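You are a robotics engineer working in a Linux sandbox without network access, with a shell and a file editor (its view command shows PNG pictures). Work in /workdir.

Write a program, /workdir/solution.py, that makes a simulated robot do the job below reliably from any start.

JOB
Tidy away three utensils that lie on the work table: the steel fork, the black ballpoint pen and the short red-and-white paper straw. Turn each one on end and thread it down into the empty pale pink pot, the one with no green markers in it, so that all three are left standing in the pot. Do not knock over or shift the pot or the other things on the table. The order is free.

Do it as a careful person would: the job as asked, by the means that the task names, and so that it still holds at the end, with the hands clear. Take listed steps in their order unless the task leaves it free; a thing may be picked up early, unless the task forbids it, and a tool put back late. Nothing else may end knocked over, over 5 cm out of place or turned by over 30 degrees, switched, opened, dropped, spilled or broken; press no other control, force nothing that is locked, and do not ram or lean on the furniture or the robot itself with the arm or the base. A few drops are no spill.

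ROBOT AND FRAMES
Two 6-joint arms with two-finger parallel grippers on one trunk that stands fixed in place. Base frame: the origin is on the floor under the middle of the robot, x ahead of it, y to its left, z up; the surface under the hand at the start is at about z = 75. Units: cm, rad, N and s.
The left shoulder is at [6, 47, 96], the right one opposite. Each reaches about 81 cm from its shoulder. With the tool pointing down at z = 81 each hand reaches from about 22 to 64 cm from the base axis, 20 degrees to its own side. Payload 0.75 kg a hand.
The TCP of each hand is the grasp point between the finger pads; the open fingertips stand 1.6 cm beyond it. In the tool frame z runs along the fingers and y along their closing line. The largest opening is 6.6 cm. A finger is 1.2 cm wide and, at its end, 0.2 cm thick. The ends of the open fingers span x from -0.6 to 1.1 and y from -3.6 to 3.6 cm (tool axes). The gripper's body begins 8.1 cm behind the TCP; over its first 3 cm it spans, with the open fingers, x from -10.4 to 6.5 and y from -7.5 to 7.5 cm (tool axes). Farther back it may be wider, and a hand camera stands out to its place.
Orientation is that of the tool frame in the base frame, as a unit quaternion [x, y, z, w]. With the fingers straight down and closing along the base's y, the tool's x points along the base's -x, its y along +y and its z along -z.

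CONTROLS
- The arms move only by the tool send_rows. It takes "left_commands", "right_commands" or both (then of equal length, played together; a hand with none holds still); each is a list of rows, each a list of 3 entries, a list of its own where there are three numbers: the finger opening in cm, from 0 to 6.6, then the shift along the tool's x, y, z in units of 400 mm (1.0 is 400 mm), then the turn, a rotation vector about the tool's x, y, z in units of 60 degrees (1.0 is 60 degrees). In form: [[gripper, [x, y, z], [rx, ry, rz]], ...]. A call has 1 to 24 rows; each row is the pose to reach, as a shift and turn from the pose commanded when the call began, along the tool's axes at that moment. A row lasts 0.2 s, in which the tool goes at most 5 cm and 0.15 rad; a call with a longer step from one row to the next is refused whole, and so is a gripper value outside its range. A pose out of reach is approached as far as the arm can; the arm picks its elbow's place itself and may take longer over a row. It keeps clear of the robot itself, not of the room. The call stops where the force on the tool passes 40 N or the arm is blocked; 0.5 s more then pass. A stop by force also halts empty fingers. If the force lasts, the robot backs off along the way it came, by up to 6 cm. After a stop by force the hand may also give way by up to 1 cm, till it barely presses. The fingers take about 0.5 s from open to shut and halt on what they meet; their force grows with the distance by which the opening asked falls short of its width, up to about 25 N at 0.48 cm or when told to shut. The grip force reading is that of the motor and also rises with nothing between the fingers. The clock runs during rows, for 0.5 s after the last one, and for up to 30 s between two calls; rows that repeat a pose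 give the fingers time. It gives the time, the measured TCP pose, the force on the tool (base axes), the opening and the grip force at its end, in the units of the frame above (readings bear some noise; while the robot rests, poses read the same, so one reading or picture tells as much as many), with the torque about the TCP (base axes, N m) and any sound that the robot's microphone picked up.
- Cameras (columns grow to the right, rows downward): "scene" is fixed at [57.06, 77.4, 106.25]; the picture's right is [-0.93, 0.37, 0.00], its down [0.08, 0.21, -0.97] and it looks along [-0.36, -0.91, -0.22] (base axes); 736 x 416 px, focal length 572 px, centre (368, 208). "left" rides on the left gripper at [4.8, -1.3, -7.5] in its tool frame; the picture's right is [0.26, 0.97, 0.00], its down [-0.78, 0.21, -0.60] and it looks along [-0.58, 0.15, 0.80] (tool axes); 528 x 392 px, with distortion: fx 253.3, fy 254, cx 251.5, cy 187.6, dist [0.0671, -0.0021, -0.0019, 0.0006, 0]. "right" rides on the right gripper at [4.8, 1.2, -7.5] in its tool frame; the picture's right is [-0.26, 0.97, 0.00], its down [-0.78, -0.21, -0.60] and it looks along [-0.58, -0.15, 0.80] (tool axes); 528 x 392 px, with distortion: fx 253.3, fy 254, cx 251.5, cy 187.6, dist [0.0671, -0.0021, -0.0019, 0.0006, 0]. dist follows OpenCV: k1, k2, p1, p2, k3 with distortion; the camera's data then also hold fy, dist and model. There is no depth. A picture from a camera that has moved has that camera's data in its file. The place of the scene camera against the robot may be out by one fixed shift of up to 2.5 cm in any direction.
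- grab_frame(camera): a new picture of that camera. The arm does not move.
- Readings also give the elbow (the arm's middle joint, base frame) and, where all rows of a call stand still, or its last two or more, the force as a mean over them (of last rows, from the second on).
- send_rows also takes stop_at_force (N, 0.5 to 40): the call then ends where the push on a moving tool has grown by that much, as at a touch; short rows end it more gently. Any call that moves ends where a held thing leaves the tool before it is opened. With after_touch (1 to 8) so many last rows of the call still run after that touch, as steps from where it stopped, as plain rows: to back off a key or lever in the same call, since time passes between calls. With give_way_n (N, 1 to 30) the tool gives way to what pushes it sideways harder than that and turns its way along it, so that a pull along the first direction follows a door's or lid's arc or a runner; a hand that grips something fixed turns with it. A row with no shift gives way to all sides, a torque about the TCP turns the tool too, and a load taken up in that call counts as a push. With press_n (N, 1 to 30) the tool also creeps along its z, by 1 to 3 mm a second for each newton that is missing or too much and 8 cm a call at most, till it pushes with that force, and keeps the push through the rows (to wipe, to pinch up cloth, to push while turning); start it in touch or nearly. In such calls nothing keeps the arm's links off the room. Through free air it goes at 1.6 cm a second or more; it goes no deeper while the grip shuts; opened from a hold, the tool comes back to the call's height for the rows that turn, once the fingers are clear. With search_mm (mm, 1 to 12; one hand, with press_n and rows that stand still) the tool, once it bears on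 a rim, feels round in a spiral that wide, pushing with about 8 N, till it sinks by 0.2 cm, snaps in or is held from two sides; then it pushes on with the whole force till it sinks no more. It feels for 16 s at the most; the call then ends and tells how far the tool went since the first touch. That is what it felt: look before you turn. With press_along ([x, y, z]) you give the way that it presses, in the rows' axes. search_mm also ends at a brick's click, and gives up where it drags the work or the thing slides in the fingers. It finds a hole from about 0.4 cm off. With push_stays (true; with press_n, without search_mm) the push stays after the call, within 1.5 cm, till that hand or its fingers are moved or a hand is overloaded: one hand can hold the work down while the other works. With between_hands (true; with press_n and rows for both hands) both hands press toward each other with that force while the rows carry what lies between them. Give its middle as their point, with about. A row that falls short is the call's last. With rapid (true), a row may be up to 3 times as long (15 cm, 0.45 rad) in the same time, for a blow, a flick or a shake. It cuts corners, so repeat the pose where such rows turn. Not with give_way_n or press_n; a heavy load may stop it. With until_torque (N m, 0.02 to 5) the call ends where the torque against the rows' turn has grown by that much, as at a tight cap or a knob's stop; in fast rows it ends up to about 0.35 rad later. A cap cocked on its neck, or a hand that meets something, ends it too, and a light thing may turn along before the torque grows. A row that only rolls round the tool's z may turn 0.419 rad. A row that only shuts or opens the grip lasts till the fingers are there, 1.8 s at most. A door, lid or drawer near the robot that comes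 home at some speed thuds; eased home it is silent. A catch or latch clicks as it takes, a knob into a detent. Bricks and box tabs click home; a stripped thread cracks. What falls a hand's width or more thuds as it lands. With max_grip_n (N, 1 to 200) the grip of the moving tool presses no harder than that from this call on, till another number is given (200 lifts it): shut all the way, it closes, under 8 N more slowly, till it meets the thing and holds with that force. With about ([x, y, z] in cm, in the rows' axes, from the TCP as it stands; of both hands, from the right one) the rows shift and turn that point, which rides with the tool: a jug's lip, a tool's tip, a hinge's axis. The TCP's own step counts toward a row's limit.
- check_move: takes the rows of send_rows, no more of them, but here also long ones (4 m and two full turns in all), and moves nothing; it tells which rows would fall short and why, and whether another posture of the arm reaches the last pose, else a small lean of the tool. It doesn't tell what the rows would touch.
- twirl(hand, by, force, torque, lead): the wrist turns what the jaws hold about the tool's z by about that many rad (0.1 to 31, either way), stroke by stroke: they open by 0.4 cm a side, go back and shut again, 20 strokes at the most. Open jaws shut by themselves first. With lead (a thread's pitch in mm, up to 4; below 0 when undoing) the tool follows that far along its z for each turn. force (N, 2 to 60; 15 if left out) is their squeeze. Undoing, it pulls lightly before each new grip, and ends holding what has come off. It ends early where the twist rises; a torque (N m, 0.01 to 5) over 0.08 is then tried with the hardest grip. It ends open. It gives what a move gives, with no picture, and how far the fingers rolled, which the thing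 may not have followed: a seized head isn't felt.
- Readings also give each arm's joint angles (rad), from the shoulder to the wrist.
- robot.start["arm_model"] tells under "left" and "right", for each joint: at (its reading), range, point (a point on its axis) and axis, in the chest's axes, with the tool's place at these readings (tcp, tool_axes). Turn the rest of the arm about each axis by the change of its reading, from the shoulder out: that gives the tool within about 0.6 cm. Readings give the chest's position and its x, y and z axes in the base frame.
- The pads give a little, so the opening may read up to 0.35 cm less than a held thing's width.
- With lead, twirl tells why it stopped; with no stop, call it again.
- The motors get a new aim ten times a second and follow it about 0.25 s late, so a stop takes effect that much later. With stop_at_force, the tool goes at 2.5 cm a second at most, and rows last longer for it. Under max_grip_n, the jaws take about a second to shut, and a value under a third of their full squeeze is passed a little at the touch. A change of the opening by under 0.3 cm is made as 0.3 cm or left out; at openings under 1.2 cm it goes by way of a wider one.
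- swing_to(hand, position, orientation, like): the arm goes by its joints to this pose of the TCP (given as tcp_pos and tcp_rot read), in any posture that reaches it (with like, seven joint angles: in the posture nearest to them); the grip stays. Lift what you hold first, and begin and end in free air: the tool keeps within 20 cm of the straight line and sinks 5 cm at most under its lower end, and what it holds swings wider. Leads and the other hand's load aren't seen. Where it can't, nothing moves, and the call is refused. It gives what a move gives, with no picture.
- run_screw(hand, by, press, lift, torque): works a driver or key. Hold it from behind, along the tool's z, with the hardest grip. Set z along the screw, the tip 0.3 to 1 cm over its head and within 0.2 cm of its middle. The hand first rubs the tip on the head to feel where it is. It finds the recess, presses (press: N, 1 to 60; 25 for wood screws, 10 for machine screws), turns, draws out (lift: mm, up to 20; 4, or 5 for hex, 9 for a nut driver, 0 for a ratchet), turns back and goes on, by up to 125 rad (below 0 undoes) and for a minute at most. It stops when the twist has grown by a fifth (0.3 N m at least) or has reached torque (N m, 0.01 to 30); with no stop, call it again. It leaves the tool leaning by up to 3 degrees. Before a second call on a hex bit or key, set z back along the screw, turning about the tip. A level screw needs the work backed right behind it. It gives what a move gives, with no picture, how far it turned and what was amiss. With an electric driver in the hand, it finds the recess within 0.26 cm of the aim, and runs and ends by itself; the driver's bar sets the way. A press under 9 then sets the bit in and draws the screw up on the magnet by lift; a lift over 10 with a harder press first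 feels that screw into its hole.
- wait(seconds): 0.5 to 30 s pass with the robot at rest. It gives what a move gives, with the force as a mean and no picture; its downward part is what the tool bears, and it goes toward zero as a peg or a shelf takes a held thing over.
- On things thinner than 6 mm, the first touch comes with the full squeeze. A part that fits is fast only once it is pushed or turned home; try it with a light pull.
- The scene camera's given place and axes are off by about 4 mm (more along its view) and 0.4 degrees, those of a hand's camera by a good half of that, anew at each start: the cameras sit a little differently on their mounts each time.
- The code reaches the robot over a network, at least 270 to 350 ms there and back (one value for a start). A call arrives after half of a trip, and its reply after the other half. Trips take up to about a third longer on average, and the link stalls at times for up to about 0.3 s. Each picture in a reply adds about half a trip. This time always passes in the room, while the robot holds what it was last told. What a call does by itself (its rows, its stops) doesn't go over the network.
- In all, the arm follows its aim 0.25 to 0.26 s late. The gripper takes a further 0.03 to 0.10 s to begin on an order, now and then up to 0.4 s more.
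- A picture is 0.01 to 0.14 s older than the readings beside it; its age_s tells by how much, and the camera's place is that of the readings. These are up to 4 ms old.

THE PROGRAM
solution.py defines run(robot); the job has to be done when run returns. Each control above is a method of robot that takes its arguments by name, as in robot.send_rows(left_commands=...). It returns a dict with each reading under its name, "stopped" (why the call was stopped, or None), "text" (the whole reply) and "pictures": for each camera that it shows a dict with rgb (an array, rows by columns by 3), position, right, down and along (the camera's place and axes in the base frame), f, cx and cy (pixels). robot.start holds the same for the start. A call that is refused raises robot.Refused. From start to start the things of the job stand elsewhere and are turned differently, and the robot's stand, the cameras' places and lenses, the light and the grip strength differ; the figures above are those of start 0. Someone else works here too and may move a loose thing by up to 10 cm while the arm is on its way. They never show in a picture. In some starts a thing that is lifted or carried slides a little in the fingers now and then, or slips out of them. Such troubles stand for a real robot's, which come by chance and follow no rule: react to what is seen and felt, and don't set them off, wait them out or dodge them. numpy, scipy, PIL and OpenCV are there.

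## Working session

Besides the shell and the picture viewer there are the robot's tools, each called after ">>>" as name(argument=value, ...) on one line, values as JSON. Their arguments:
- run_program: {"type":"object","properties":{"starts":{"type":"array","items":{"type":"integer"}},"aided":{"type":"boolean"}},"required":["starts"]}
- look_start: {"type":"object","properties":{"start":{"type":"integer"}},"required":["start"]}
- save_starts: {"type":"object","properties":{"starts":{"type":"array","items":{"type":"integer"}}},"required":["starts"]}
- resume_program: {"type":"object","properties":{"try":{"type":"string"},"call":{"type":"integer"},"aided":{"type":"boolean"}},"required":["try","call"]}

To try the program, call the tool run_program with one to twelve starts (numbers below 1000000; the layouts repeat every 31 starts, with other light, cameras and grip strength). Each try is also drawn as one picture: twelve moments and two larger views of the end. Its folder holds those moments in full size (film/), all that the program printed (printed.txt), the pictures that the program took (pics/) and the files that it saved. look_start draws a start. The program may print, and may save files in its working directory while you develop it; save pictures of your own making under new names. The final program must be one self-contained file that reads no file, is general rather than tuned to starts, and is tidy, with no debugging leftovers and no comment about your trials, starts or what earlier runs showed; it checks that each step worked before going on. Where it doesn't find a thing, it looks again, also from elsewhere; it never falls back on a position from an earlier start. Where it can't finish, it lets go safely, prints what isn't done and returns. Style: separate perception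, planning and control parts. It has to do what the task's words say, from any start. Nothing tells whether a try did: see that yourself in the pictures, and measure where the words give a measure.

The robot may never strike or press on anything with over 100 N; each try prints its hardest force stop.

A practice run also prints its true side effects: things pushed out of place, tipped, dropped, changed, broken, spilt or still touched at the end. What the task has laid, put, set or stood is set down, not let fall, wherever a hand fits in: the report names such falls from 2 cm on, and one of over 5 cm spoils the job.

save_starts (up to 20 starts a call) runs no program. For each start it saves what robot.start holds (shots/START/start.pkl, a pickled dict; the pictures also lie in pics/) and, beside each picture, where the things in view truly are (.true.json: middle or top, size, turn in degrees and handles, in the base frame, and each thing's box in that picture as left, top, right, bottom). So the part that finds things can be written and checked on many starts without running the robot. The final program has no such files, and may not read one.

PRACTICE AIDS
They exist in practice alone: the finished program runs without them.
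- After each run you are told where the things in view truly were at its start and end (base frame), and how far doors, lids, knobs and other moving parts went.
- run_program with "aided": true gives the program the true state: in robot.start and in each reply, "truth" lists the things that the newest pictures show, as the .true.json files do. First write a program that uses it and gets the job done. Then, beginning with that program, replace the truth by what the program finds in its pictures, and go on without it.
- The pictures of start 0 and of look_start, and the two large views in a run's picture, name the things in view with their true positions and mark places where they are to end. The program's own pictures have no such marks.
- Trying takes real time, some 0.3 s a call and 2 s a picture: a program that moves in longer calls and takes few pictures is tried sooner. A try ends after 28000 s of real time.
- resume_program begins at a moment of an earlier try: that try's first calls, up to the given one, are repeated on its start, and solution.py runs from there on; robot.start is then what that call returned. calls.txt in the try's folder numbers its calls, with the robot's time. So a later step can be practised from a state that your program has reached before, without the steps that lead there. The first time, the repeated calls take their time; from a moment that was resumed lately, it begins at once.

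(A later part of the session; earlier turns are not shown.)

```bash
cd /workdir && head -c 1200 runs/070_start469/calls.txt; echo; echo ...; grep -n -i "stop\|force" runs/070_start469/calls.txt | cut -c1-260 | head -30; wc -l runs/070_start469/calls.txt; ls runs/070_start469/film; ls runs/070_start469/pics | grep png | tr '\n' ' '
```

```text
1 1.0 s swing_to
2 2.0 s swing_to
3 4.8 s send_rows
4 9.3 s send_rows
5 11.1 s send_rows
6 11.5 s grab_frame
7 14.1 s send_rows
8 14.5 s grab_frame
9 16.9 s send_rows
10 17.3 s grab_frame
11 19.6 s send_rows
12 20.0 s grab_frame
13 23.4 s send_rows
14 23.8 s grab_frame
15 27.6 s send_rows
16 27.9 s grab_frame
17 34.0 s send_rows
18 37.2 s send_rows
19 37.6 s grab_frame
20 41.4 s send_rows
21 43.2 s send_rows
22 43.6 s grab_frame
23 46.4 s send_rows
24 46.7 s grab_frame
25 49.5 s send_rows
26 49.9 s grab_frame
27 52.3 s send_rows
28 52.6 s grab_frame
29 56.0 s send_rows
30 56.4 s grab_frame
31 60.2 s send_rows
32 60.6 s grab_frame
33 66.7 s send_rows
34 69.9 s send_rows
35 70.3 s grab_frame
36 83.0 s send_rows
37 87.8 s send_rows
38 88.2 s grab_frame
39 93.5 s send_rows
40 93.9 s grab_frame
41 98.3 s send_rows
42 99.8 s send_rows
43 101.0 s send_rows
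44 102.9 s send_rows
45 103.4 s grab_frame
46 106.4 s send_rows
47 107.7 s send_rows
48 108.9 s send_rows
49 110.4 s send_rows
50 111.6 s send_rows
51 112.9 s send_rows
52 114.2 s send_rows
53 115.4 s send_rows
54 116.7 s send_rows
55 117.9 s send_rows
56 119.2 s send_rows
57 120.8 s send_rows
58 122.5 s send_rows
59 124.2 s send_rows
6
...
255 runs/070_start469/calls.txt
00_0s.png
01_28s.png
02_47s.png
03_83s.png
04_106s.png
05_135s.png
06_170s.png
07_211s.png
08_263s.png
09_330s.png
10_393s.png
11_485s.png
000_left.png 000_right.png 000_scene.png 007_left.png 009_left.png 012_left.png 015_left.png 017_left.png 020_left.png 024_left.png 028_right.png 030_right.png 033_right.png 036_right.png 038_right.png 041_right.png 045_right.png 049_left.png 053_left.png 059_left.png 083_left.png 090_left.png 094_left.png 098_left.png 103_left.png 141_left.png 146_left.png 185_left.png 191_left.png 228_left.png 232_left.png 251_left.png 258_left.png 260_left.png 264_right.png 267_right.png 284_right.png 291_right.png 294_right.png 
```

View /workdir/runs/070_start469/film.png

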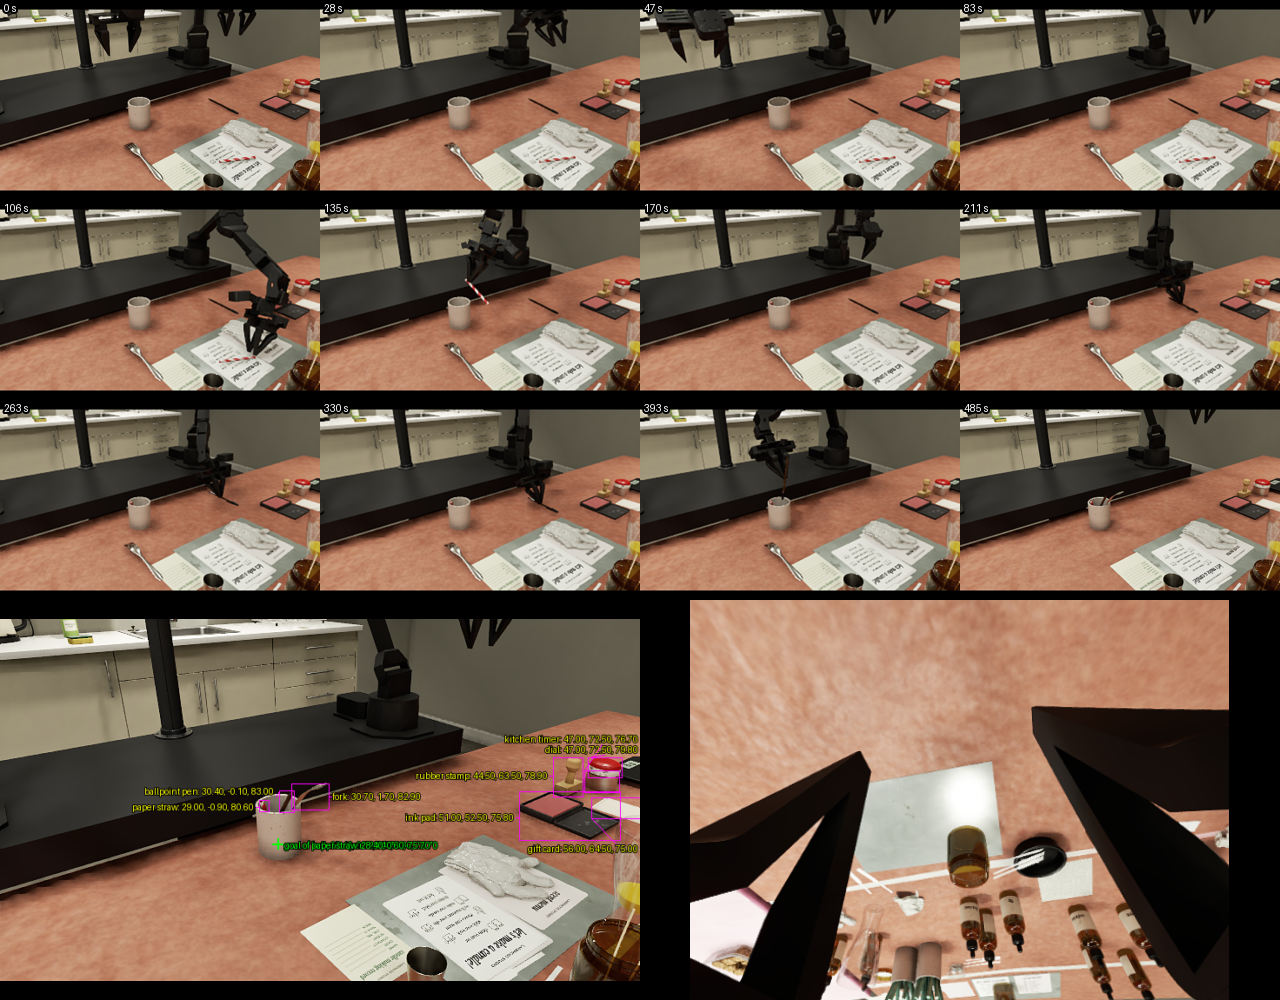

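```bash
cd /workdir && cat build.sh; wc -l src/*; grep -n "was stopped" -B25 -A25 solution.py | head -170
```

```text
#!/bin/sh
cd /workdir; cat src/a_head.py src/b_map.py src/c_find.py src/d_plan.py src/e_control.py src/f_job.py $* > solution.py; python -c "import solution"; rm -f notes.txt; wc -l solution.py
  294 src/a_head.py
  310 src/b_map.py
  328 src/c_find.py
  365 src/d_plan.py
  215 src/e_control.py
  346 src/f_job.py
 1858 total
1348-
1349-    def synchronise(self):
1350-        """Swing to the pose that is read, which makes command and posture known. Needs free air."""
1351-        self.aim = self.read_pose
1352-        try:
1353-            self._read(self.robot.swing_to(hand=self.side, position=self.aim.p.tolist(),
1354-                                           orientation=Rotation.from_matrix(self.aim.R).as_quat().tolist(),
1355-                                           like=np.insert(self.arm.joints(self.aim), 2, 0.0).tolist()))
1356-        except self.robot.Refused:
1357-            pass
1358-
1359-    def _send(self, poses, **options):
1360-        """Play commanded poses as rows."""
1361-        for first in range(0, len(poses), 24):
1362-            batch = poses[first:first + 24]
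1363-            rows = [[self.opening, (self.aim.local(pose.p) / 40).tolist(),
1364-                     (rotvec(self.aim.R.T @ pose.R) / rad(60)).tolist()] for pose in batch]
1365-            try:
1366-                reply = self.robot.send_rows(**{self.side + "_commands": rows}, **options)
1367-            except self.robot.Refused as refusal:
1368-                raise Setback(f"a move of the {self.side} arm was refused: {refusal}")
1369-            self._read(reply)
1370-            self.aim = self.read_pose if reply["stopped"] else batch[-1]
1371-            if reply["stopped"]:
1372-                self.slipped = self.slipped or "left the tool" in reply["stopped"]
1373:                raise Setback(f"the {self.side} arm was stopped: {reply['stopped']}")
1374-
1375-    def _lags(self, q):
1376-        """How far the command is ahead of a joint that moves down, and up, its range."""
1377-        elbow, wrist, tool = self.arm.links(q)
1378-        out = heading(self.arm.sense * q[0])
1379-        upper, hand = (elbow - self.arm.shoulder) @ out, (tool.p - wrist) @ out
1380-        return (1e-3 * np.array([-2.3, -25 - 0.9 * upper - 0.3 * hand, -17, -2.1, -4.5, -3]),
1381-                1e-3 * np.array([2.9, 4.5 - 0.3 * (upper + hand), 0.5 - 0.25 * hand, 4.3, 3.8, 3.9]))
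1382-
1383-    def _rows(self, path, step):
1384-        """Commanded poses along a dense joint path, each joint led by its friction."""
1385-        lead = self.arm.joints(self.aim) - self.q
1386-        poses, last, last_q = [], self.aim, self.q
1387-        for k, (before, q) in enumerate(zip(path, path[1:]), 1):
1388-            lead = np.clip(lead + 10 * (q - before), *self._lags(q))
1389-            pose = self.arm.pose(np.clip(q + lead, self.arm.low, self.arm.high))
1390-            distance, angle = last.apart(pose)
1391-            share = max(distance / step, angle / min(0.06 * step, 0.15), np.abs(q - last_q).max() / 0.3)
1392-            if share >= 0.85 or k == len(path) - 1:
1393-                count = max(1, math.ceil(max(distance / 4.8, angle / 0.147, share / 1.3)))
1394-                poses += [last.toward(pose, (n + 1) / count) for n in range(count)]
1395-                last, last_q = pose, q
1396-        return poses
1397-
1398-    def follow(self, stops, step=3.5, rest=1):
```

```bash
cd /workdir && cat src/e_control.py
```

```text
# ============================================================================
# Control
# ============================================================================

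class Setback(Exception):
    """A step did not work out; the job may try again."""


class Hand:
    """Moves one arm to true poses, allowing for its reading errors and joint friction."""

    STALLS = 3                      # steps without headway that mean a touch
    LIGHT_PUSH, FIRM_PUSH = 12, 24  # N upward as read, the joints' friction included
    NEAR_STOP = 33                  # N in any direction: the robot stops the arm a little beyond

    def __init__(self, robot, side, table):
        self.robot, self.side, self.table = robot, side, table
        self.arm = table.arms[side]
        self.opening = OPEN
        self.cargo = None           # the utensil it holds, in the tool frame
        self.source = None          # the pose at which it took that
        self.slipped = False        # whether that has left the fingers
        self.offset = np.zeros(3)   # true place as last seen, less that reckoned from the joints
        self._read(robot.start)
        self.aim = self.read_pose   # commanded pose, in the readings' terms

    def _read(self, reply):
        side = self.side
        self.q = np.array(reply[side + "_joint angles"])[Kinematics.JOINTS]
        self.gap = reply[side + "_finger_gap"]
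        self.force = np.array(reply[side + "_contact_force"])
        self.read_pose = Pose(np.array(reply[side + "_tcp_pos"]),
                              Rotation.from_quat(reply[side + "_tcp_rot"]).as_matrix())

    @property
    def pose(self):
        return self.table.true_pose(self.side, self.q).shifted(self.offset)

    def joints_for(self, pose):
        return self.table.readings(self.side, pose.shifted(-self.offset))

    def picture(self, search=None):
        """A new view; with a search radius it is also tied into the table map."""
        view = self.table.view(self.robot.grab_frame(camera=self.side)["pictures"][self.side], self.side, self.gap)
        if search:
            self.table.add(view, search)
        self.offset = view.tool.p - self.table.true_pose(self.side, self.q).p
        return view

    def synchronise(self):
        """Swing to the pose that is read, which makes command and posture known. Needs free air."""
        self.aim = self.read_pose
        try:
            self._read(self.robot.swing_to(hand=self.side, position=self.aim.p.tolist(),
                                           orientation=Rotation.from_matrix(self.aim.R).as_quat().tolist(),
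                                           like=np.insert(self.arm.joints(self.aim), 2, 0.0).tolist()))
        except self.robot.Refused:
            pass

    def _send(self, poses, **options):
        """Play commanded poses as rows."""
        for first in range(0, len(poses), 24):
            batch = poses[first:first + 24]
            rows = [[self.opening, (self.aim.local(pose.p) / 40).tolist(),
                     (rotvec(self.aim.R.T @ pose.R) / rad(60)).tolist()] for pose in batch]
            try:
                reply = self.robot.send_rows(**{self.side + "_commands": rows}, **options)
            except self.robot.Refused as refusal:
                raise Setback(f"a move of the {self.side} arm was refused: {refusal}")
            self._read(reply)
            self.aim = self.read_pose if reply["stopped"] else batch[-1]
            if reply["stopped"]:
                self.slipped = self.slipped or "left the tool" in reply["stopped"]
                raise Setback(f"the {self.side} arm was stopped: {reply['stopped']}")

    def _lags(self, q):
        """How far the command is ahead of a joint that moves down, and up, its range."""
        elbow, wrist, tool = self.arm.links(q)
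        out = heading(self.arm.sense * q[0])
        upper, hand = (elbow - self.arm.shoulder) @ out, (tool.p - wrist) @ out
        return (1e-3 * np.array([-2.3, -25 - 0.9 * upper - 0.3 * hand, -17, -2.1, -4.5, -3]),
                1e-3 * np.array([2.9, 4.5 - 0.3 * (upper + hand), 0.5 - 0.25 * hand, 4.3, 3.8, 3.9]))

    def _rows(self, path, step):
        """Commanded poses along a dense joint path, each joint led by its friction."""
        lead = self.arm.joints(self.aim) - self.q
        poses, last, last_q = [], self.aim, self.q
        for k, (before, q) in enumerate(zip(path, path[1:]), 1):
            lead = np.clip(lead + 10 * (q - before), *self._lags(q))
            pose = self.arm.pose(np.clip(q + lead, self.arm.low, self.arm.high))
            distance, angle = last.apart(pose)
            share = max(distance / step, angle / min(0.06 * step, 0.15), np.abs(q - last_q).max() / 0.3)
            if share >= 0.85 or k == len(path) - 1:
                count = max(1, math.ceil(max(distance / 4.8, angle / 0.147, share / 1.3)))
                poses += [last.toward(pose, (n + 1) / count) for n in range(count)]
                last, last_q = pose, q
        return poses

    def follow(self, stops, step=3.5, rest=1):
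        """Go through joint readings, straight in joint space between them."""
        if np.abs(self.arm.joints(self.read_pose) - self.q).max() > 1:
            raise Setback(f"the {self.side} wrist has turned over")
        path = [self.q]
        for stop in stops:
            count = max(1, math.ceil(np.abs(stop - path[-1]).max() / 0.005))
            path += list(np.linspace(path[-1], stop, count + 1)[1:])
        poses = self._rows(path, step)
        self._send(poses + poses[-1:] * rest)

    def line(self, *goals, step=1.5):
        """Go straight from one true pose to the next."""
        stops, begin = [], self.pose
        for goal in goals:
            distance, angle = begin.apart(goal)
            count = max(1, math.ceil(max(distance / 1.0, angle / 0.05)))
            stops += [self.joints_for(begin.toward(goal, (k + 1) / count)) for k in range(count)]
            begin = goal
        if np.abs(np.diff([self.q] + stops, axis=0)).max() > 2:
            raise Setback(f"the {self.side} wrist cannot follow a straight line here")
        self.follow(stops, step)

    def trim(self, goal, point=FINGERTIP, tolerance=0.2, tries=2):
        """Work off what is left of a tool point's way to where a true pose puts it."""
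        for _ in range(tries):
            if np.linalg.norm(self.pose.apply(point) - goal.apply(point)) < tolerance:
                break
            miss = self.joints_for(goal) - self.q
            command = self.arm.joints(self.aim)
            low, high = self._lags(self.q)
            slack = np.where(miss > 0, np.maximum(high - command + self.q, 0), np.minimum(low - command + self.q, 0))
            self.nudge(self.arm.pose(command + miss + 0.85 * slack * (np.abs(miss) > 0.0025)))

    def nudge(self, aim, step=0.8):
        """Move the commanded pose itself."""
        distance, angle = self.aim.apart(aim)
        count = max(1, math.ceil(max(distance / step, angle / 0.1)))
        self._send([self.aim.toward(aim, (k + 1) / count) for k in range(count)] + [aim])

    def touch_down(self, goal, hover):
        """Rest the fingertips on the surface, or a hair over it; tells whether they got down to the goal.

        Open fingers that are canted keep pressing lightly, so that the hand sinks as they shut.
        """
        tip = lowest_tip(goal.R)
        sink = self.gap / 2 * abs(goal.R[2, 1])
        self._feel(goal.shifted(sink * UP), tip)
        if self.cargo or sink < 0.1:
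            surface = self.read_pose.apply(tip)[2]
            self._ease(tip, 0.1 * hover)
            if hover and self.read_pose.apply(tip)[2] > surface + 0.22:
                return self.touch_down(goal, hover=False)
        return (self.pose.apply(tip) - goal.apply(tip))[2] < sink + 0.8

    def _feel(self, goal, tip, step=0.15):
        """Go down in small steps until the tip stays put for longer than friction alone explains."""
        self.line(goal.shifted(2 * UP), goal.shifted(0.6 * UP), step=0.6)
        stalls = 0
        while not self._landed(stalls, (self.pose.apply(tip) - goal.apply(tip))[2]):
            before = self.read_pose.apply(tip)[2]
            self.nudge(self.aim.shifted(-step * UP))
            stalls = 0 if before - self.read_pose.apply(tip)[2] > 0.35 * step else stalls + 1
        if stalls > self.STALLS:
            self.nudge(self.aim.shifted((stalls - self.STALLS) * step * UP))

    def _landed(self, stalls, height):
        """Whether a tip that stands still is down. Over the expected surface, a light push may be mere friction."""
        if height < -0.8 or (stalls and self.force[2] > self.FIRM_PUSH):
            return True
        light = self.force[2] < self.LIGHT_PUSH and np.linalg.norm(self.force) < self.NEAR_STOP
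        return stalls >= self.STALLS * (2 if light and height > 0.15 and not self.cargo else 1)

    def _ease(self, tip, rise):
        """Stop pressing, by leaving the joints to their friction, and raise the tip with the wrist."""
        low, high = self._lags(self.q)
        inset = 0.15 * (high - low)
        lead = np.clip(self.arm.joints(self.aim) - self.q, low + inset, high - inset)
        heights = [self.arm.pose(self.q + change).apply(tip)[2] for change in 1e-3 * np.eye(7, 6, -1)]
        slopes = (np.array(heights[1:]) - heights[0]) / 1e-3 * [0, 0, 0, 1, 1, 0]
        turn = rise * slopes / max(slopes @ slopes, 25.0)
        lead = np.where(np.abs(turn) > 0.001, np.where(turn > 0, high, low), lead)
        self.nudge(self.arm.pose(self.q + turn + lead), step=3.0)

    def clasp(self, cargo, source):
        """Shut the fingers on a utensil; tells whether they hold it, and opens them again if not."""
        self.cargo, self.source, self.slipped = cargo, source, False
        cant = abs(source.R[2, 1])
        if cant > 0.05:
            self._close_in(cant, cargo.kind.squeeze)
        self.grip(0, rows=6, max_grip_n=cargo.kind.squeeze)
        if not self.holds():
            self.release(cargo.kind.opening)
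        return self.cargo is not None

    def _close_in(self, cant, squeeze):
        """Narrow canted fingers in stages while the hand sinks, so that the lower tip stays on the surface."""
        for opening in np.linspace(self.opening, 1.0, 4)[1:].tolist():
            aim = self.aim.shifted((opening - self.opening) / 2 * cant * UP)
            self.opening = opening
            self._send([aim] * 4, max_grip_n=squeeze)

    def release(self, opening=None):
        """Open the fingers; gives the place of what they held."""
        rod, self.cargo = self.cargo.carried_by(self.pose), None
        self.grip(opening or rod.kind.release, rows=5)
        return rod

    def holds(self):
        """Whether the finger gap is that of its utensil."""
        return self.cargo.kind.gaps[0] < self.gap < self.cargo.kind.gaps[1]

    def grip(self, opening, rows=3, **options):
        self.opening = float(opening)
        self._send([self.aim] * rows, **options)
```

```bash
cd /workdir && cat src/f_job.py
```

```text
# ============================================================================
# The job
# ============================================================================

TROUBLES = (Setback, ArithmeticError, ValueError, cv2.error)     # a fit on a bad picture may break down


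class Job:
    ORDER = (STRAW, PEN, FORK)      # the shortest first, while the fingers still have room at the rim
    TRIES = 5
    PARK = (28, 50, 106, 0, 0)      # x, y, z, facing and lean in degrees, for the left hand
    SURVEY = ((32, 42, 104, 0, -15), (32, 22, 104, 0, -20), (32, 3, 103, 0, -10), (44, 8, 101, -20, 5),
              (46, 22, 100, -90, -10), (42, 30, 102, -170, -30), (44, 24, 100, 80, -15))
    SURVEY_SHIFTS = ((0, 0), (5, 7), (-3, -5))
    # What shows that a utensil stands in the pot: the least fit, and how many views have to share it.
    STILL_THERE, JUST_PUT, UNLOOKED_FOR = (LIKELY, 2), (BACKED, 2), (SURE, 3)

    def __init__(self, robot):
        arms = {side: Kinematics(robot.start, side) for side in SIDES}
        self.table = TableMap(robot.start, arms)
        self.hands = {side: Hand(robot, side, self.table) for side in SIDES}
        self.scene = Scene()
        self.planner = Planner(self.table, self.scene)
        self.out = set(SIDES)       # hands that are not parked
        self.leads = {}             # by kind: places that are worth a close look
        self.doubted = {}           # by kind: a place that looked empty from between the fingers
        self.laid = {}              # by kind: where a hand has just set it down
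        self.origins = {}           # by kind: where it was first taken up
        self.stowed = set()         # kinds that have been seen standing in the pot
        self.fallen_at_pot = set()  # kinds that left the fingers close to the pot
        self.first_views = []       # of the table as it was found
        self.sweeps = 0

    # ---- getting about ----

    @staticmethod
    def station(side, x, y, z, facing, lean):
        mirror = 1 if side == "left" else -1
        return Pose(np.array([x, mirror * y, z], float), tool_axes(mirror * rad(facing), rad(lean)))

    def park(self, side):
        if side in self.out:
            hand = self.hands[side]
            hand.follow(self.planner.route(side, hand.pose, self.station(side, *self.PARK)))
            self.out.discard(side)

    def go(self, side, goal, floor=None):
        """Take one hand to a pose, with the other one parked."""
        for other in self.out - {side}:
            self.park(other)
        self.out.add(side)
        hand = self.hands[side]
        hand.follow(self.planner.route(side, hand.pose, goal, hand.cargo, floor), step=2.5 if hand.cargo else 3.5)

    # ---- looking ----

    def look_from(self, side, pose, search=0.9):
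        self.hands[side].opening = OPEN
        self.go(side, pose)
        return self.hands[side].picture(search)

    def looks(self, point, side=None, facing=None, swings=(0, 70), **options):
        """Close views of a point, each from somewhere else; that hand and that direction first."""
        side = side or SIDES[int(point[1] < 0)]
        sides = sorted(SIDES, key=lambda other: other != side)
        for side, swing in itertools.product(sides, swings):
            angle = self.planner.outward(side, point) if facing is None else facing
            pose = self.planner.look(side, point, angle + rad(swing), **options)
            if pose is not None:
                yield self.look_from(side, pose)

    def survey(self):
        """Look the whole table over, each time from other places, and note what may be where."""
        dx, dy = self.SURVEY_SHIFTS[self.sweeps % len(self.SURVEY_SHIFTS)]
        views = [self.look_from(side, self.station(side, x + dx, y + dy, *rest), 0.9 if self.sweeps else 5.0)
                 for side in SIDES for x, y, *rest in self.SURVEY]
        if not self.sweeps:
            self.table.rebuild()
            self.first_views = views
        self.sweeps += 1
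        leads = {kind: likeliest(self.sight_lying(kind, views), views)
                 for kind in self.ORDER if kind not in self.stowed}
        self.scene.lying = {kind: rods[0] for kind, rods in leads.items() if rods}
        centres = [self.scene.pot] * (self.scene.pot is not None) + [centre for _, centre in find_pot(views)]
        if not any(self.sight_pot(view, centre) for centre in centres
                   for view in itertools.islice(self.looks_into(centre), 2)):
            raise Setback("the empty pot was not found")
        self.scene.set_clutter(*find_clutter(views))
        self.leads = leads

    def sight_lying(self, kind, views, near=None):
        """Sightings of a utensil at different places, the best first; after a mishap it may rest on any side."""
        upset = kind in self.origins and kind not in self.laid
        kinds = (FORK, *FALLEN_FORKS) if kind == FORK and upset else (kind,)
        sightings = [entry for way in kinds for entry in find_lying(way, views, near)]
        kept = []
        for fit, rod in sorted(sightings, key=lambda entry: -entry[0]):
            if (all(np.linalg.norm(rod.middle - other.middle) > 2.5 for _, other in kept)
                    and not self.is_look_alike(fit, rod, views)):
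                kept.append((fit, rod))
        return kept

    def is_look_alike(self, fit, rod, views):
        """Whether a sighting is of what stands in the pot, or of what was there while the utensil lay elsewhere."""
        if rod.kind.on_edge and all(self.scene.hides(rod, view.camera.p) for view in views):
            return True
        origin = self.origins.get(rod.kind, rod)
        return origin.distance(rod.middle) > 3 and refine_lying(rod, self.first_views)[0] > 0.55 * fit

    def looks_into(self, centre, side=None, facing=None):
        """Views of a pot: one from straight above, the others aslant."""
        yield from itertools.islice(self.looks(centre, side, facing, tilts=(0, 15, 30, 45)), 1)
        yield from self.looks(centre, side, facing, swings=(60, -60), tilts=(20, 35, 5), distances=(26, 31))

    def sight_pot(self, view, near):
        """Bring the pot's place up to date if the view shows it."""
        sightings = find_pot([view], near)
        if not sightings or sightings[0][0] < SURE:
            return False
        self.scene.move_pot(sightings[0][1])
        return True

    def inspect_pot(self, kind, proof, side=None, facing=None):
        """Look into the pot from several sides and note who stands there: that utensil and those before it."""
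        proofs = {**dict.fromkeys(self.stowed, self.STILL_THERE), kind: proof}
        sights = []
        for view in itertools.islice(self.looks_into(self.scene.pot, side, facing), 4):
            if not self.sight_pot(view, self.scene.pot):
                continue
            sights.append((view, self.scene.pot))
            if len(sights) > 1:
                sightings = [(*find_standing(other, sights, quorum), least)
                             for other, (least, quorum) in proofs.items() if len(sights) >= quorum]
                seen = {rod.kind: rod for fit, rod, least in sightings if fit > least}
                self.scene.standing.update(seen)
                self.stowed = set(seen)
                if len(seen) == len(proofs):
                    break
        if len(sights) < 2:
            self.leads = {}
            raise Setback("the pot was not seen from two sides")
        return sights

    def search_pot(self, kind):
        """Look for a utensil that fell at the pot; gives a plan to fetch it if it lies across the rim."""
        fit, rod = find_bridging(kind, self.inspect_pot(kind, self.UNLOOKED_FOR))
        if fit < BACKED:
            self.fallen_at_pot.discard(kind)
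            return None
        self.stowed.discard(kind)
        self.scene.standing.pop(kind, None)
        self.scene.lying[kind] = rod
        plan = self.planner.fetch(rod)
        if plan is None:
            raise Setback("it lies across the pot's rim, where no hand can take it")
        return plan

    def confirm(self, rod):
        """A plan to fetch the utensil that close looks show at or near a place; or None."""
        kind = rod.kind
        for _ in range(4):
            plan = self.planner.fetch(rod)
            side, facing = (plan[0].side, azimuth(-plan[0].pose.R[:, 0])) if plan else (None, None)
            spot = rod.middle - 0.15 * kind.length * heading(facing) if plan else rod.middle
            view = next(self.looks(spot, side, facing), None)
            sightings = self.sight_lying(kind, [view], rod.middle) if view else []
            laid = self.laid.pop(kind, None)
            if not sightings:
                return None
            fit, seen = sightings[0]
            if np.linalg.norm(seen.middle - rod.middle) < 2.5 and (fit > SURE or laid):
                self.scene.lying[kind] = seen if fit > SURE else laid
                return self.planner.fetch(self.scene.lying[kind])
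            rod = seen
        return None

    def locate(self, kind):
        """A plan to fetch the utensil from where it lies now; None if it turns out to stand in the pot."""
        if not self.leads.get(kind):
            self.survey()
        if kind in self.fallen_at_pot:
            plan = self.search_pot(kind)
            if plan or kind in self.stowed:
                return plan
        while self.leads[kind]:
            plan = self.confirm(self.leads[kind].pop(0))
            if plan:
                self.leads[kind] = [self.scene.lying[kind]]
                return plan
        self.scene.lying.pop(kind, None)
        self.inspect_pot(kind, self.STILL_THERE if kind in self.scene.standing else self.UNLOOKED_FOR)
        if kind not in self.stowed:
            raise Setback("it was not found where a hand can take it")
        return None

    # ---- handling ----

    def take(self, grasp):
        hand, kind = self.hands[grasp.side], grasp.cargo.kind
        above = grasp.pose.shifted(2.2 * UP)
        hand.opening = kind.opening
        self.go(grasp.side, grasp.pose.shifted(4 * UP), floor=TABLE_Z + 6)
        hand.line(above, step=1.0)
        hand.trim(above)
        rod, doubted = self.scene.lying[kind], self.doubted.pop(kind, None)
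        looked_twice = doubted is not None and np.linalg.norm(doubted.middle - rod.middle) < 1
        if rod.foot[2] < POT_RIM_Z and not looked_twice and presence(rod, hand.picture()) < SURE:
            self.doubted[kind] = rod
            raise Setback("it seems to have been moved")
        if not self.touch_down(hand, grasp.pose):
            raise Setback("the fingers came down on something")
        along = grasp.cargo.footward
        miss = grasp.pose.apply(FINGERTIP) - hand.pose.apply(FINGERTIP)
        self.origins.setdefault(kind, rod)
        if not hand.clasp(grasp.cargo.shifted(along * (miss @ grasp.pose.R @ along)), grasp.pose):
            raise Setback("the fingers missed it")
        del self.scene.lying[kind]
        self.scene.standing.pop(kind, None)
        self.fallen_at_pot.discard(kind)
        hand.line(*self.planner.lift(hand.pose, hand.cargo), step=1.0)
        self.check_grip(hand)

    def touch_down(self, hand, pose):
        """Over cards the fingertips stay just clear, so as not to drag them."""
        tips = pose.apply([FINGERTIP + (0, y, 0) for y in (-2, 0, 2)])
        return hand.touch_down(pose, hover=self.scene.covered(tips).any())

    @staticmethod
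    def check_grip(hand):
        if not hand.holds():
            raise Setback("it is no longer between the fingers")

    def lay(self, hand, pose):
        """Set the utensil down flat on the table."""
        self.go(hand.side, pose.shifted(3 * UP), floor=TABLE_Z + 6)
        hand.trim(pose.shifted(3 * UP))
        held = hand.holds()
        self.touch_down(hand, pose)
        rod = hand.release(hand.cargo.kind.opening).on_table()
        self.scene.lying[rod.kind], self.leads[rod.kind] = rod, [rod]
        if held:
            self.laid[rod.kind] = rod
        hand.line(hand.pose.shifted(4 * UP), step=1.0)

    def sight_from_standoff(self, hand):
        """Carry the utensil upright to the pot and look where that is now; tells whether it was seen."""
        side, expected = hand.side, self.scene.pot
        move = self.planner.insertion(side, hand.cargo)
        for shift in ((0, 0, 0), (0, 7, 0), (0, -7, 0), (7, 0, 0), (-7, 0, 0)) if move else ():
            standoff = self.planner.standoff(side, move.pose, hand.cargo, expected + shift)
            if self.planner.slack(side, standoff) > 0:
                self.go(side, standoff)
                self.check_grip(hand)
                if self.sight_pot(hand.picture(), expected):
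                    return True
        return False

    def aim(self, hand):
        """The pose that threads the utensil into the pot, planned after a look at it."""
        for _ in range(3):
            expected = self.scene.pot
            if not self.sight_from_standoff(hand):
                break
            move = self.planner.insertion(hand.side, hand.cargo)
            if move and np.linalg.norm(self.scene.pot - expected) < 2:
                return move.pose
        raise Setback("no way into the pot was found")

    def thread(self, hand):
        """Thread the utensil down into the pot, let go, and see that it stands."""
        pose = self.aim(hand)
        mouth = self.planner.hover(pose, hand.cargo, POT_RIM_Z + 1.0)
        hand.line(self.planner.hover(pose, hand.cargo).shifted(1.0 * UP), mouth)
        hand.trim(mouth, hand.cargo.foot, 0.3)
        self.check_grip(hand)
        hand.line(pose, step=1.0)
        rod = hand.release()
        self.scene.standing[rod.kind] = rod
        self.leads[rod.kind] = []
        hand.line(hand.pose.shifted(-6 * pose.R[:, 2] + 2 * UP))
        self.inspect_pot(rod.kind, self.JUST_PUT, hand.side, azimuth(-pose.R[:, 0]))
        if rod.kind not in self.stowed:
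            raise Setback("it is not seen standing in the pot")

    def stow(self, kind):
        """Put a utensil into the pot, or lay it where it is easier to take."""
        plan = self.locate(kind)
        if plan:
            grasp, set_down = plan
            self.take(grasp)
            if set_down:
                self.lay(self.hands[grasp.side], set_down)
            else:
                self.thread(self.hands[grasp.side])

    def recover(self, hand, let_go):
        """Back away upward, and lay down what is still held where it came from."""
        if hand.cargo and (hand.slipped or let_go):
            rod = hand.release()
            self.leads[rod.kind] = [rod.on_table()]
            if np.hypot(*(rod.middle - self.scene.pot)[:2]) < 15:
                self.fallen_at_pot.add(rod.kind)
        free = self.planner.clear_above(hand.side, hand.pose, hand.cargo)
        hand.nudge(hand.aim.shifted(free.p - hand.pose.p), step=1.5)
        hand.synchronise()
        if hand.cargo:
            self.lay(hand, hand.source)

    def attempt(self, what, action, *arguments):
        """An action's result; or None after a setback, with the hands free and empty again."""
        try:
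            return action(*arguments)
        except TROUBLES as trouble:
            print(f"{what}: {trouble}")
        for side in sorted(self.out):
            for last in (False, False, True):
                try:
                    self.recover(self.hands[side], let_go=last)
                    break
                except TROUBLES as trouble:
                    print(f"backing off: {trouble}")
        return None

    def park_both(self):
        for hand in sorted(self.hands.values(), key=lambda hand: -abs(hand.pose.p[1])):
            self.park(hand.side)
        return True

    def run(self):
        for hand in self.hands.values():
            hand.synchronise()
        self.attempt("parking", self.park_both)
        for kind, _ in itertools.product(self.ORDER * 2, range(self.TRIES)):
            if kind not in self.stowed:
                self.attempt(kind.name, self.stow, kind)
        for _ in range(2):
            if self.attempt("parking", self.park_both):
                break
        missing = [kind.name for kind in self.ORDER if kind not in self.stowed]
        print(f"Not seen standing in the pot: {', '.join(missing)}." if missing else "All three stand in the pot.")


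def run(robot):
    Job(robot).run()
```

```bash
cd /workdir && sed -n 76,200p runs/070_start469/calls.txt | awk '{printf "%s:%s:%s  ", $1,$2,substr($4,1,4)}'; echo; ls src keep exp
```

```text
76:172.2:grab  77:176.8:send  78:178.3:send  79:179.5:send  80:179.9:grab  81:181.9:send  82:183.2:send  83:184.5:send  84:185.7:send  85:187.0:send  86:188.3:send  87:189.6:send  88:190.8:send  89:192.1:send  90:193.3:send  91:194.6:send  92:195.8:send  93:196.9:send  94:199.8:send  95:200.9:swin  96:203.0:send  97:204.3:send  98:206.4:send  99:207.7:send  100:208.9:send  101:210.2:send  102:211.5:send  103:212.7:send  104:214.0:send  105:215.5:send  106:216.7:send  107:218.0:send  108:219.3:send  109:220.6:send  110:221.8:send  111:223.9:send  112:226.2:send  113:230.8:send  114:231.2:grab  115:235.6:send  116:237.0:send  117:238.3:send  118:238.6:grab  119:240.7:send  120:242.0:send  121:243.3:send  122:244.5:send  123:245.8:send  124:247.1:send  125:248.3:send  126:249.6:send  127:250.9:send  128:252.2:send  129:253.4:send  130:254.7:send  131:256.0:send  132:257.1:send  133:260.0:send  134:261.1:swin  135:263.0:send  136:264.2:send  137:266.5:send  138:267.8:send  139:269.0:send  140:270.3:send  141:271.6:send  142:272.8:send  143:274.1:send  144:275.4:send  145:276.6:send  146:277.9:send  147:279.1:send  148:280.4:send  149:281.6:send  150:282.9:send  151:285.2:send  152:287.5:send  153:291.9:send  154:292.3:grab  155:296.6:send  156:298.1:send  157:299.4:send  158:300.6:send  159:301.0:grab  160:303.1:send  161:304.3:send  162:305.6:send  163:306.8:send  164:308.1:send  165:309.4:send  166:310.6:send  167:311.9:send  168:313.2:send  169:314.4:send  170:315.7:send  171:316.9:send  172:318.2:send  173:321.1:send  174:322.1:swin  175:324.0:send  176:325.3:send  177:327.3:send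  178:328.6:send  179:329.9:send  180:331.2:send  181:332.5:send  182:333.8:send  183:335.0:send  184:336.3:send  185:337.5:send  186:338.8:send  187:340.1:send  188:341.3:send  189:342.6:send  190:344.7:send  191:347.0:send  192:351.4:send  193:351.7:grab  194:356.1:send  195:357.6:send  196:358.8:send  197:359.2:grab  198:361.2:send  199:362.5:send  200:363.8:send  
exp:
cant.py
dev.py
drops.py
drops2.py
e1.py
e2.py
e3.py
e4.py
e5.py
fork.py
fork2.py
fork3.py
fork4.py
landed.py
rim.py
stop50.py
truth.py
watch.py

keep:
edge_surveys.pkl
groups.pkl
inspect.pkl
notes_011_start62.txt
notes_011_start63.txt
notes_011_start64.txt
notes_011_start65.txt
notes_011_start66.txt
notes_011_start67.txt
notes_011_start68.txt
notes_011_start69.txt
notes_011_start70.txt
notes_011_start71.txt
notes_011_start72.txt
notes_011_start73.txt
postures.pkl
potviews.pkl
scenes.pkl
solution_v6.py
solution_v7.py
solution_v8.py
v1
v2
v3
v4
v5
v6
v7
v8

src:
a_head.py
b_map.py
c_find.py
d_plan.py
e_control.py
f_job.py
```

```bash
cd /workdir && cat exp/dev.py; echo ----; cat exp/landed.py; echo ----; cat exp/watch.py; echo ---; cat lib/touches.py; echo ---; cat lib/summ.py
```

```text
# ---- development harness ----
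import pickle, time
np.set_printoptions(suppress=True, linewidth=200, precision=2)
LIMIT=[520]; LOG=[]; NOTES=open('notes.txt','w'); SPY=[None]
TRUE_NAMES={'straw':'paper straw','pen':'ballpoint pen','fork':'fork'}
def note(*a):
    print('%3d'%SPY[0].n,*a,file=NOTES,flush=True)
class Spy:
    def __init__(s,robot): s.robot=robot; s.start=robot.start; s.Refused=robot.Refused; s.truth={}; s.when={}; s.n=0; SPY[0]=s; s.see(robot.start); s.last=None
    def see(s,r):
        for t in r.get('truth') or []:
            if True:
                old=s.truth.get(t['name'])
                s.truth[t['name']]=t; s.when[t['name']]=s.n
                if t['name'] not in ('fork','ballpoint pen','paper straw','pen pot','instruction card','record card','used glove','jigger'): continue
                if old and t['name'] not in TRUE_NAMES.values() and 'centre' in t and np.linalg.norm(np.subtract(old['centre'],t['centre']))>0.25: note('MOVED',t['name'],old['centre'],t['centre'])
                if old and t['name'] in TRUE_NAMES.values() and max(old['centre'][2],t['centre'][2])<77 and np.linalg.norm(np.subtract(old['centre'],t['centre']))>1.0: note('MOVED',t['name'],old['centre'],t['centre'],old.get('yaw'),t.get('yaw'))
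    def __getattr__(s,name):
        def call(**kw):
            r=getattr(s.robot,name)(**kw); s.n+=1; s.see(r); s.last=r
            if name=='grab_frame':
                pic=dict(r['pictures'][kw['camera']])
                LOG.append(dict(n=s.n,cam=kw['camera'],pic=pic,truth=dict(s.truth),when=dict(s.when),gap=getattr(s,'gaps',{}).get(kw['camera'],6.6)))
            elif 'left_finger_gap' in r: s.gaps={k:r[k+'_finger_gap'] for k in SIDES}
            if s.n>LIMIT[0]: raise SystemExit('too long')
            if r.get('stopped'): note(name,'STOPPED',r['stopped'])
            if r.get('sound') or 'sound' in r.get('text','').lower(): note(name,'SOUND',[l for l in r['text'].split('\n') if 'sound' in l.lower()])
            return r
        return call
def brief(t): return t and (t['centre'],t.get('yaw'),t.get('tilt'),t.get('foot_top_z'))
def held(hand,tag):
    s=SPY[0]; cargo=hand.cargo; name=TRUE_NAMES[cargo.kind.name]; t=s.truth.get(name)
    if LOG: LOG[-1].update(tag=tag,kind=cargo.kind.name,cargo=(cargo.foot,cargo.head))
    if t is None or s.when[name]<s.n: note('  ',tag,'gap',hand.gap); return
    rod=cargo.carried_by(hand.pose)
    note('  ',tag,'gap',hand.gap,'true-pred(tool)',hand.pose.R.T@(np.array(t['centre'])-rod.middle),'tilt',t.get('tilt'),'pred %.0f'%math.degrees(math.asin(-rod.footward[2])),'foot z',t['foot_top_z'][0],'pred %.1f'%rod.foot[2])
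def wrap_method(cls,name):
    def deco(f):
        old=getattr(cls,name)
        setattr(cls,name,lambda self,*a,**k: f(old,self,*a,**k))
    return deco
@wrap_method(Hand,'picture')
def _(old,self,search=None):
    v=old(self,search); LOG[-1].update(search=search,tool=(v.tool.p,v.tool.R),camera=(v.camera.p,v.camera.R),view=v if search else None)
    if self.cargo: held(self,'carry')
    return v
STEPS=[]
@wrap_method(Hand,'nudge')
def _(old,self,aim,**k):
    tip=lowest_tip(self.read_pose.R); a=self.read_pose.apply(tip); old(self,aim,**k); STEPS.append(self.read_pose.apply(tip)-a)
@wrap_method(Hand,'touch_down')
def _(old,self,goal,hover):
    STEPS.clear(); r=old(self,goal,hover); tip=lowest_tip(goal.R)
    note('  touch',np.array(STEPS)[:-1,2],'ease' if hover else 'back',STEPS[-1],'F',SPY[0].last[self.side+'_contact_force'],'miss',self.pose.apply(tip)-goal.apply(tip)); return r
@wrap_method(Hand,'grip')
def _(old,self,opening,**k):
    old(self,opening,**k)
    if opening==0: note('  closed',self.gap)
@wrap_method(Hand,'release')
def _(old,self,*opening):
    if SPY[0].truth: self.picture()
    return old(self,*opening)
@wrap_method(Job,'take')
def _(old,self,grasp):
    note('grasp',grasp.cargo.kind.name,grasp.cargo.kind.curl if grasp.cargo.kind==FORK and grasp.cargo.kind is not FORK else '',grasp.side,'lean %.0f cant %.0f skew %.0f cost %.1f'%(math.degrees(math.asin(-grasp.pose.R[2,0])),math.degrees(math.asin(grasp.pose.R[2,1])),math.degrees(math.asin(np.cross(self.scene.lying[grasp.cargo.kind].footward,grasp.cargo.carried_by(grasp.pose).footward)[2])),grasp.cost)); old(self,grasp)
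    if SPY[0].truth: self.hands[grasp.side].picture()
@wrap_method(Job,'lay')
def _(old,self,hand,pose): note('lay',pose.p); old(self,hand,pose)
@wrap_method(Job,'aim')
def _(old,self,hand):
    pose=old(self,hand)
    note('  insert turn %.0f lean %.0f' % (math.degrees(azimuth(pose.R[:, 2])), math.degrees(math.acos(-pose.R[2, 2]))))
    return pose
_fl,_fs,_fp,_pr=find_lying,find_standing,find_pot,presence
def find_lying(kind,views,near=None):
    f=_fl(kind,views,near); t=SPY[0].truth.get(TRUE_NAMES[kind.name]); LOG[-1].update(tag='look',kind=kind.name)
    note('  lying',kind.name if kind in (PEN,STRAW) or kind is FORK else 'up' if kind.curl[1] else 'edge',np.array([x for x,_ in f[:3]]),f[0][1].middle[:2] if f else None,t and t['centre']); return f
def find_standing(kind,sights,quorum):
    f=_fs(kind,sights,quorum); LOG[-1].update(tag='inspect'); note('  standing',kind.name,'%.2f'%f[0],f[1].middle,brief(SPY[0].truth.get(TRUE_NAMES[kind.name]))); return f
_fb=find_bridging
def find_bridging(kind,sights):
    f=_fb(kind,sights); note('  standing','bridge','%.2f'%f[0],f[1].middle,brief(SPY[0].truth.get(TRUE_NAMES[kind.name]))); return f
def find_pot(views,near=None):
    f=_fp(views,near); t=SPY[0].truth.get('pen pot'); note('  pot',np.array([x for x,_ in f]),f[0][1][:2] if f else None,t and t['centre']); return f
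def presence(rod,view):
    f=_pr(rod,view); LOG[-1].update(tag='above',kind=rod.kind.name); note('  presence %.2f'%f); return f
MAIN=[lambda robot: Job(robot).run()]
def run(robot):
    robot=Spy(robot)
    try: MAIN[0](robot)
    finally:
        for e in LOG:
            v=e.pop('view',None)
            if v is not None: e.update(tool=(v.tool.p,v.tool.R),camera=(v.camera.p,v.camera.R))
        start={k:v for k,v in robot.start.items()}
        pickle.dump(LOG,open('log.pkl','wb')); pickle.dump(start,open('start.pkl','wb'))
----
_landed=Hand._landed
FZ=[]
def landed(self,stalls,height):
    r=_landed(self,stalls,height); FZ.append('%d:%.2f/%.0f'%(stalls,height,self.force[2]))
    if r: note('  feel',' '.join(FZ),'|F| %.0f'%np.linalg.norm(self.force)); FZ.clear()
    return r
Hand._landed=landed
----


# ---- watch the cards during the straw's grasp ----
WATCH=[False]
def peek(tag,hand):
    r=SPY[0].robot.grab_frame(camera=hand.side); r2=SPY[0].robot.grab_frame(camera='scene')
    th=(r.get('truth') or [])+(r2.get('truth') or []); seen={}
    for t in th:
        if t['name'] in ('instruction card','paper straw'): seen[t['name']]=(t['centre'],t.get('yaw'),t.get('tilt'))
    tips=hand.pose.apply([FINGERTIP+(0,y*hand.gap/2,0) for y in (-1,1)])
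    note('W',tag,'gap',hand.gap,'tips',tips[0],tips[1],'F',SPY[0].last.get(hand.side+'_contact_force'),seen)
@wrap_method(Hand,'_send')
def _(old,self,poses,**k):
    old(self,poses,**k)
    if WATCH[0]: peek(len(poses),self)
@wrap_method(Hand,'touch_down')
def _(old,self,goal,hover):
    WATCH[0]=True; return old(self,goal,hover)
@wrap_method(Job,'take')
def _(old,self,grasp):
    rod=self.scene.lying[grasp.cargo.kind]; c=grasp.cargo.carried_by(grasp.pose)
    note('skew',math.degrees(math.asin(np.cross(rod.footward,c.footward)[2])),'q',self.table.readings(grasp.side,grasp.pose))
    old(self,grasp); raise SystemExit('done')
---
import glob,re,sys,numpy as np
rows=[]
for f in sorted(glob.glob('runs/*/notes.txt')):
    run=int(f.split('/')[1][:3])
    if run<int(sys.argv[1]): continue
    L=open(f).read().split('\n'); g=None
    for i,l in enumerate(L):
        m=re.search(r'grasp (\w+).*?(left|right) lean (-?\d+)',l)
        if m: g=m.groups()
        if ' lay ' in l: g=('lay','','0')
        m=re.search(r'touch \[(.*?)\] (ease|back) \[(.*?)\] F (\[.*?\]) miss \[(.*?)\]',l)
        if m and g:
            st=np.array(m.group(1).split(),float); miss=np.array(m.group(5).split(),float)
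            c=[x for x in L[i+1:i+3] if 'closed' in x]
            rows.append((f.split('/')[1],g,st,m.group(2),float(m.group(3).split()[2]),miss[2],float(c[0].split()[-1]) if c else None))
print(len(rows))
for kind in ('straw','pen','fork','lay'):
    for mode in ('ease','back'):
        z=np.array([r[5] for r in rows if r[1][0]==kind and r[3]==mode])
        if len(z): print(kind,mode,len(z),np.round(np.percentile(z,[0,5,25,50,75,95,100]),2))
import collections
print('steps',sorted(collections.Counter(len(r[2]) for r in rows).items()))
# stalls followed by further movement
runs=collections.Counter()
for r in rows:
    s=0
    for d in r[2]:
        if -d>0.35*0.15: runs[s]+=1; s=0
        else: s+=1
print('stall runs before a move',runs)
for r in rows:
    if len(r[2])<=4 or r[5]>0.45: print(r)
---
import sys,glob,re,os
for d in sorted(glob.glob('/workdir/runs/%s_*'%sys.argv[1]),key=lambda d:int(d.split('start')[1])):
    n=int(d.split('start')[1]); print('==',os.path.basename(d),'layout',n%31,'|',' / '.join(l.strip() for l in open(d+'/printed.txt')))
    if not os.path.exists(d+'/notes.txt'): continue
    L=open(d+'/notes.txt').read().split('\n'); out=[]
    for l in L:
        if 'grasp' in l: out.append('\n   '+re.sub(r'\s+',' ',l))
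        elif 'presence' in l: out.append('p'+l.split()[-1])
        elif 'touch' in l: out.append('z'+re.findall(r'[-\d.]+',l.split('miss')[1])[2])
        elif 'closed' in l: out.append('g'+l.split()[-1])
        elif 'carry' in l and 'tilt' in l:
            m=re.search(r'tilt (\S+) pred (\S+) foot z (\S+) pred (\S+)',l); out.append('t%s/%s'%(m[1],m[2])+('(%+.1f)'%(float(m[3])-float(m[4]))))
        elif 'insert' in l: out.append('ins'+l.split()[-1])
        elif re.match(r'\s*\d+\s+pot ',l): out.append('P'+(re.findall(r'\[([\d.]*)',l)[0] or '-'))
        elif 'standing' in l: out.append('S'+l.split()[2][0]+l.split()[3])
        elif re.match(r'\s*\d+\s+lying',l): out.append('L'+l.split()[2][0]+(re.findall(r'\[([\d.]*)',l)[0] or '-'))
        elif 'MOVED' in l or 'STOPPED' in l or 'SOUND' in l or ' lay ' in l: out.append('<<'+re.sub(r'\s+',' ',l)+'>>')
    print('  ',' '.join(out))
```

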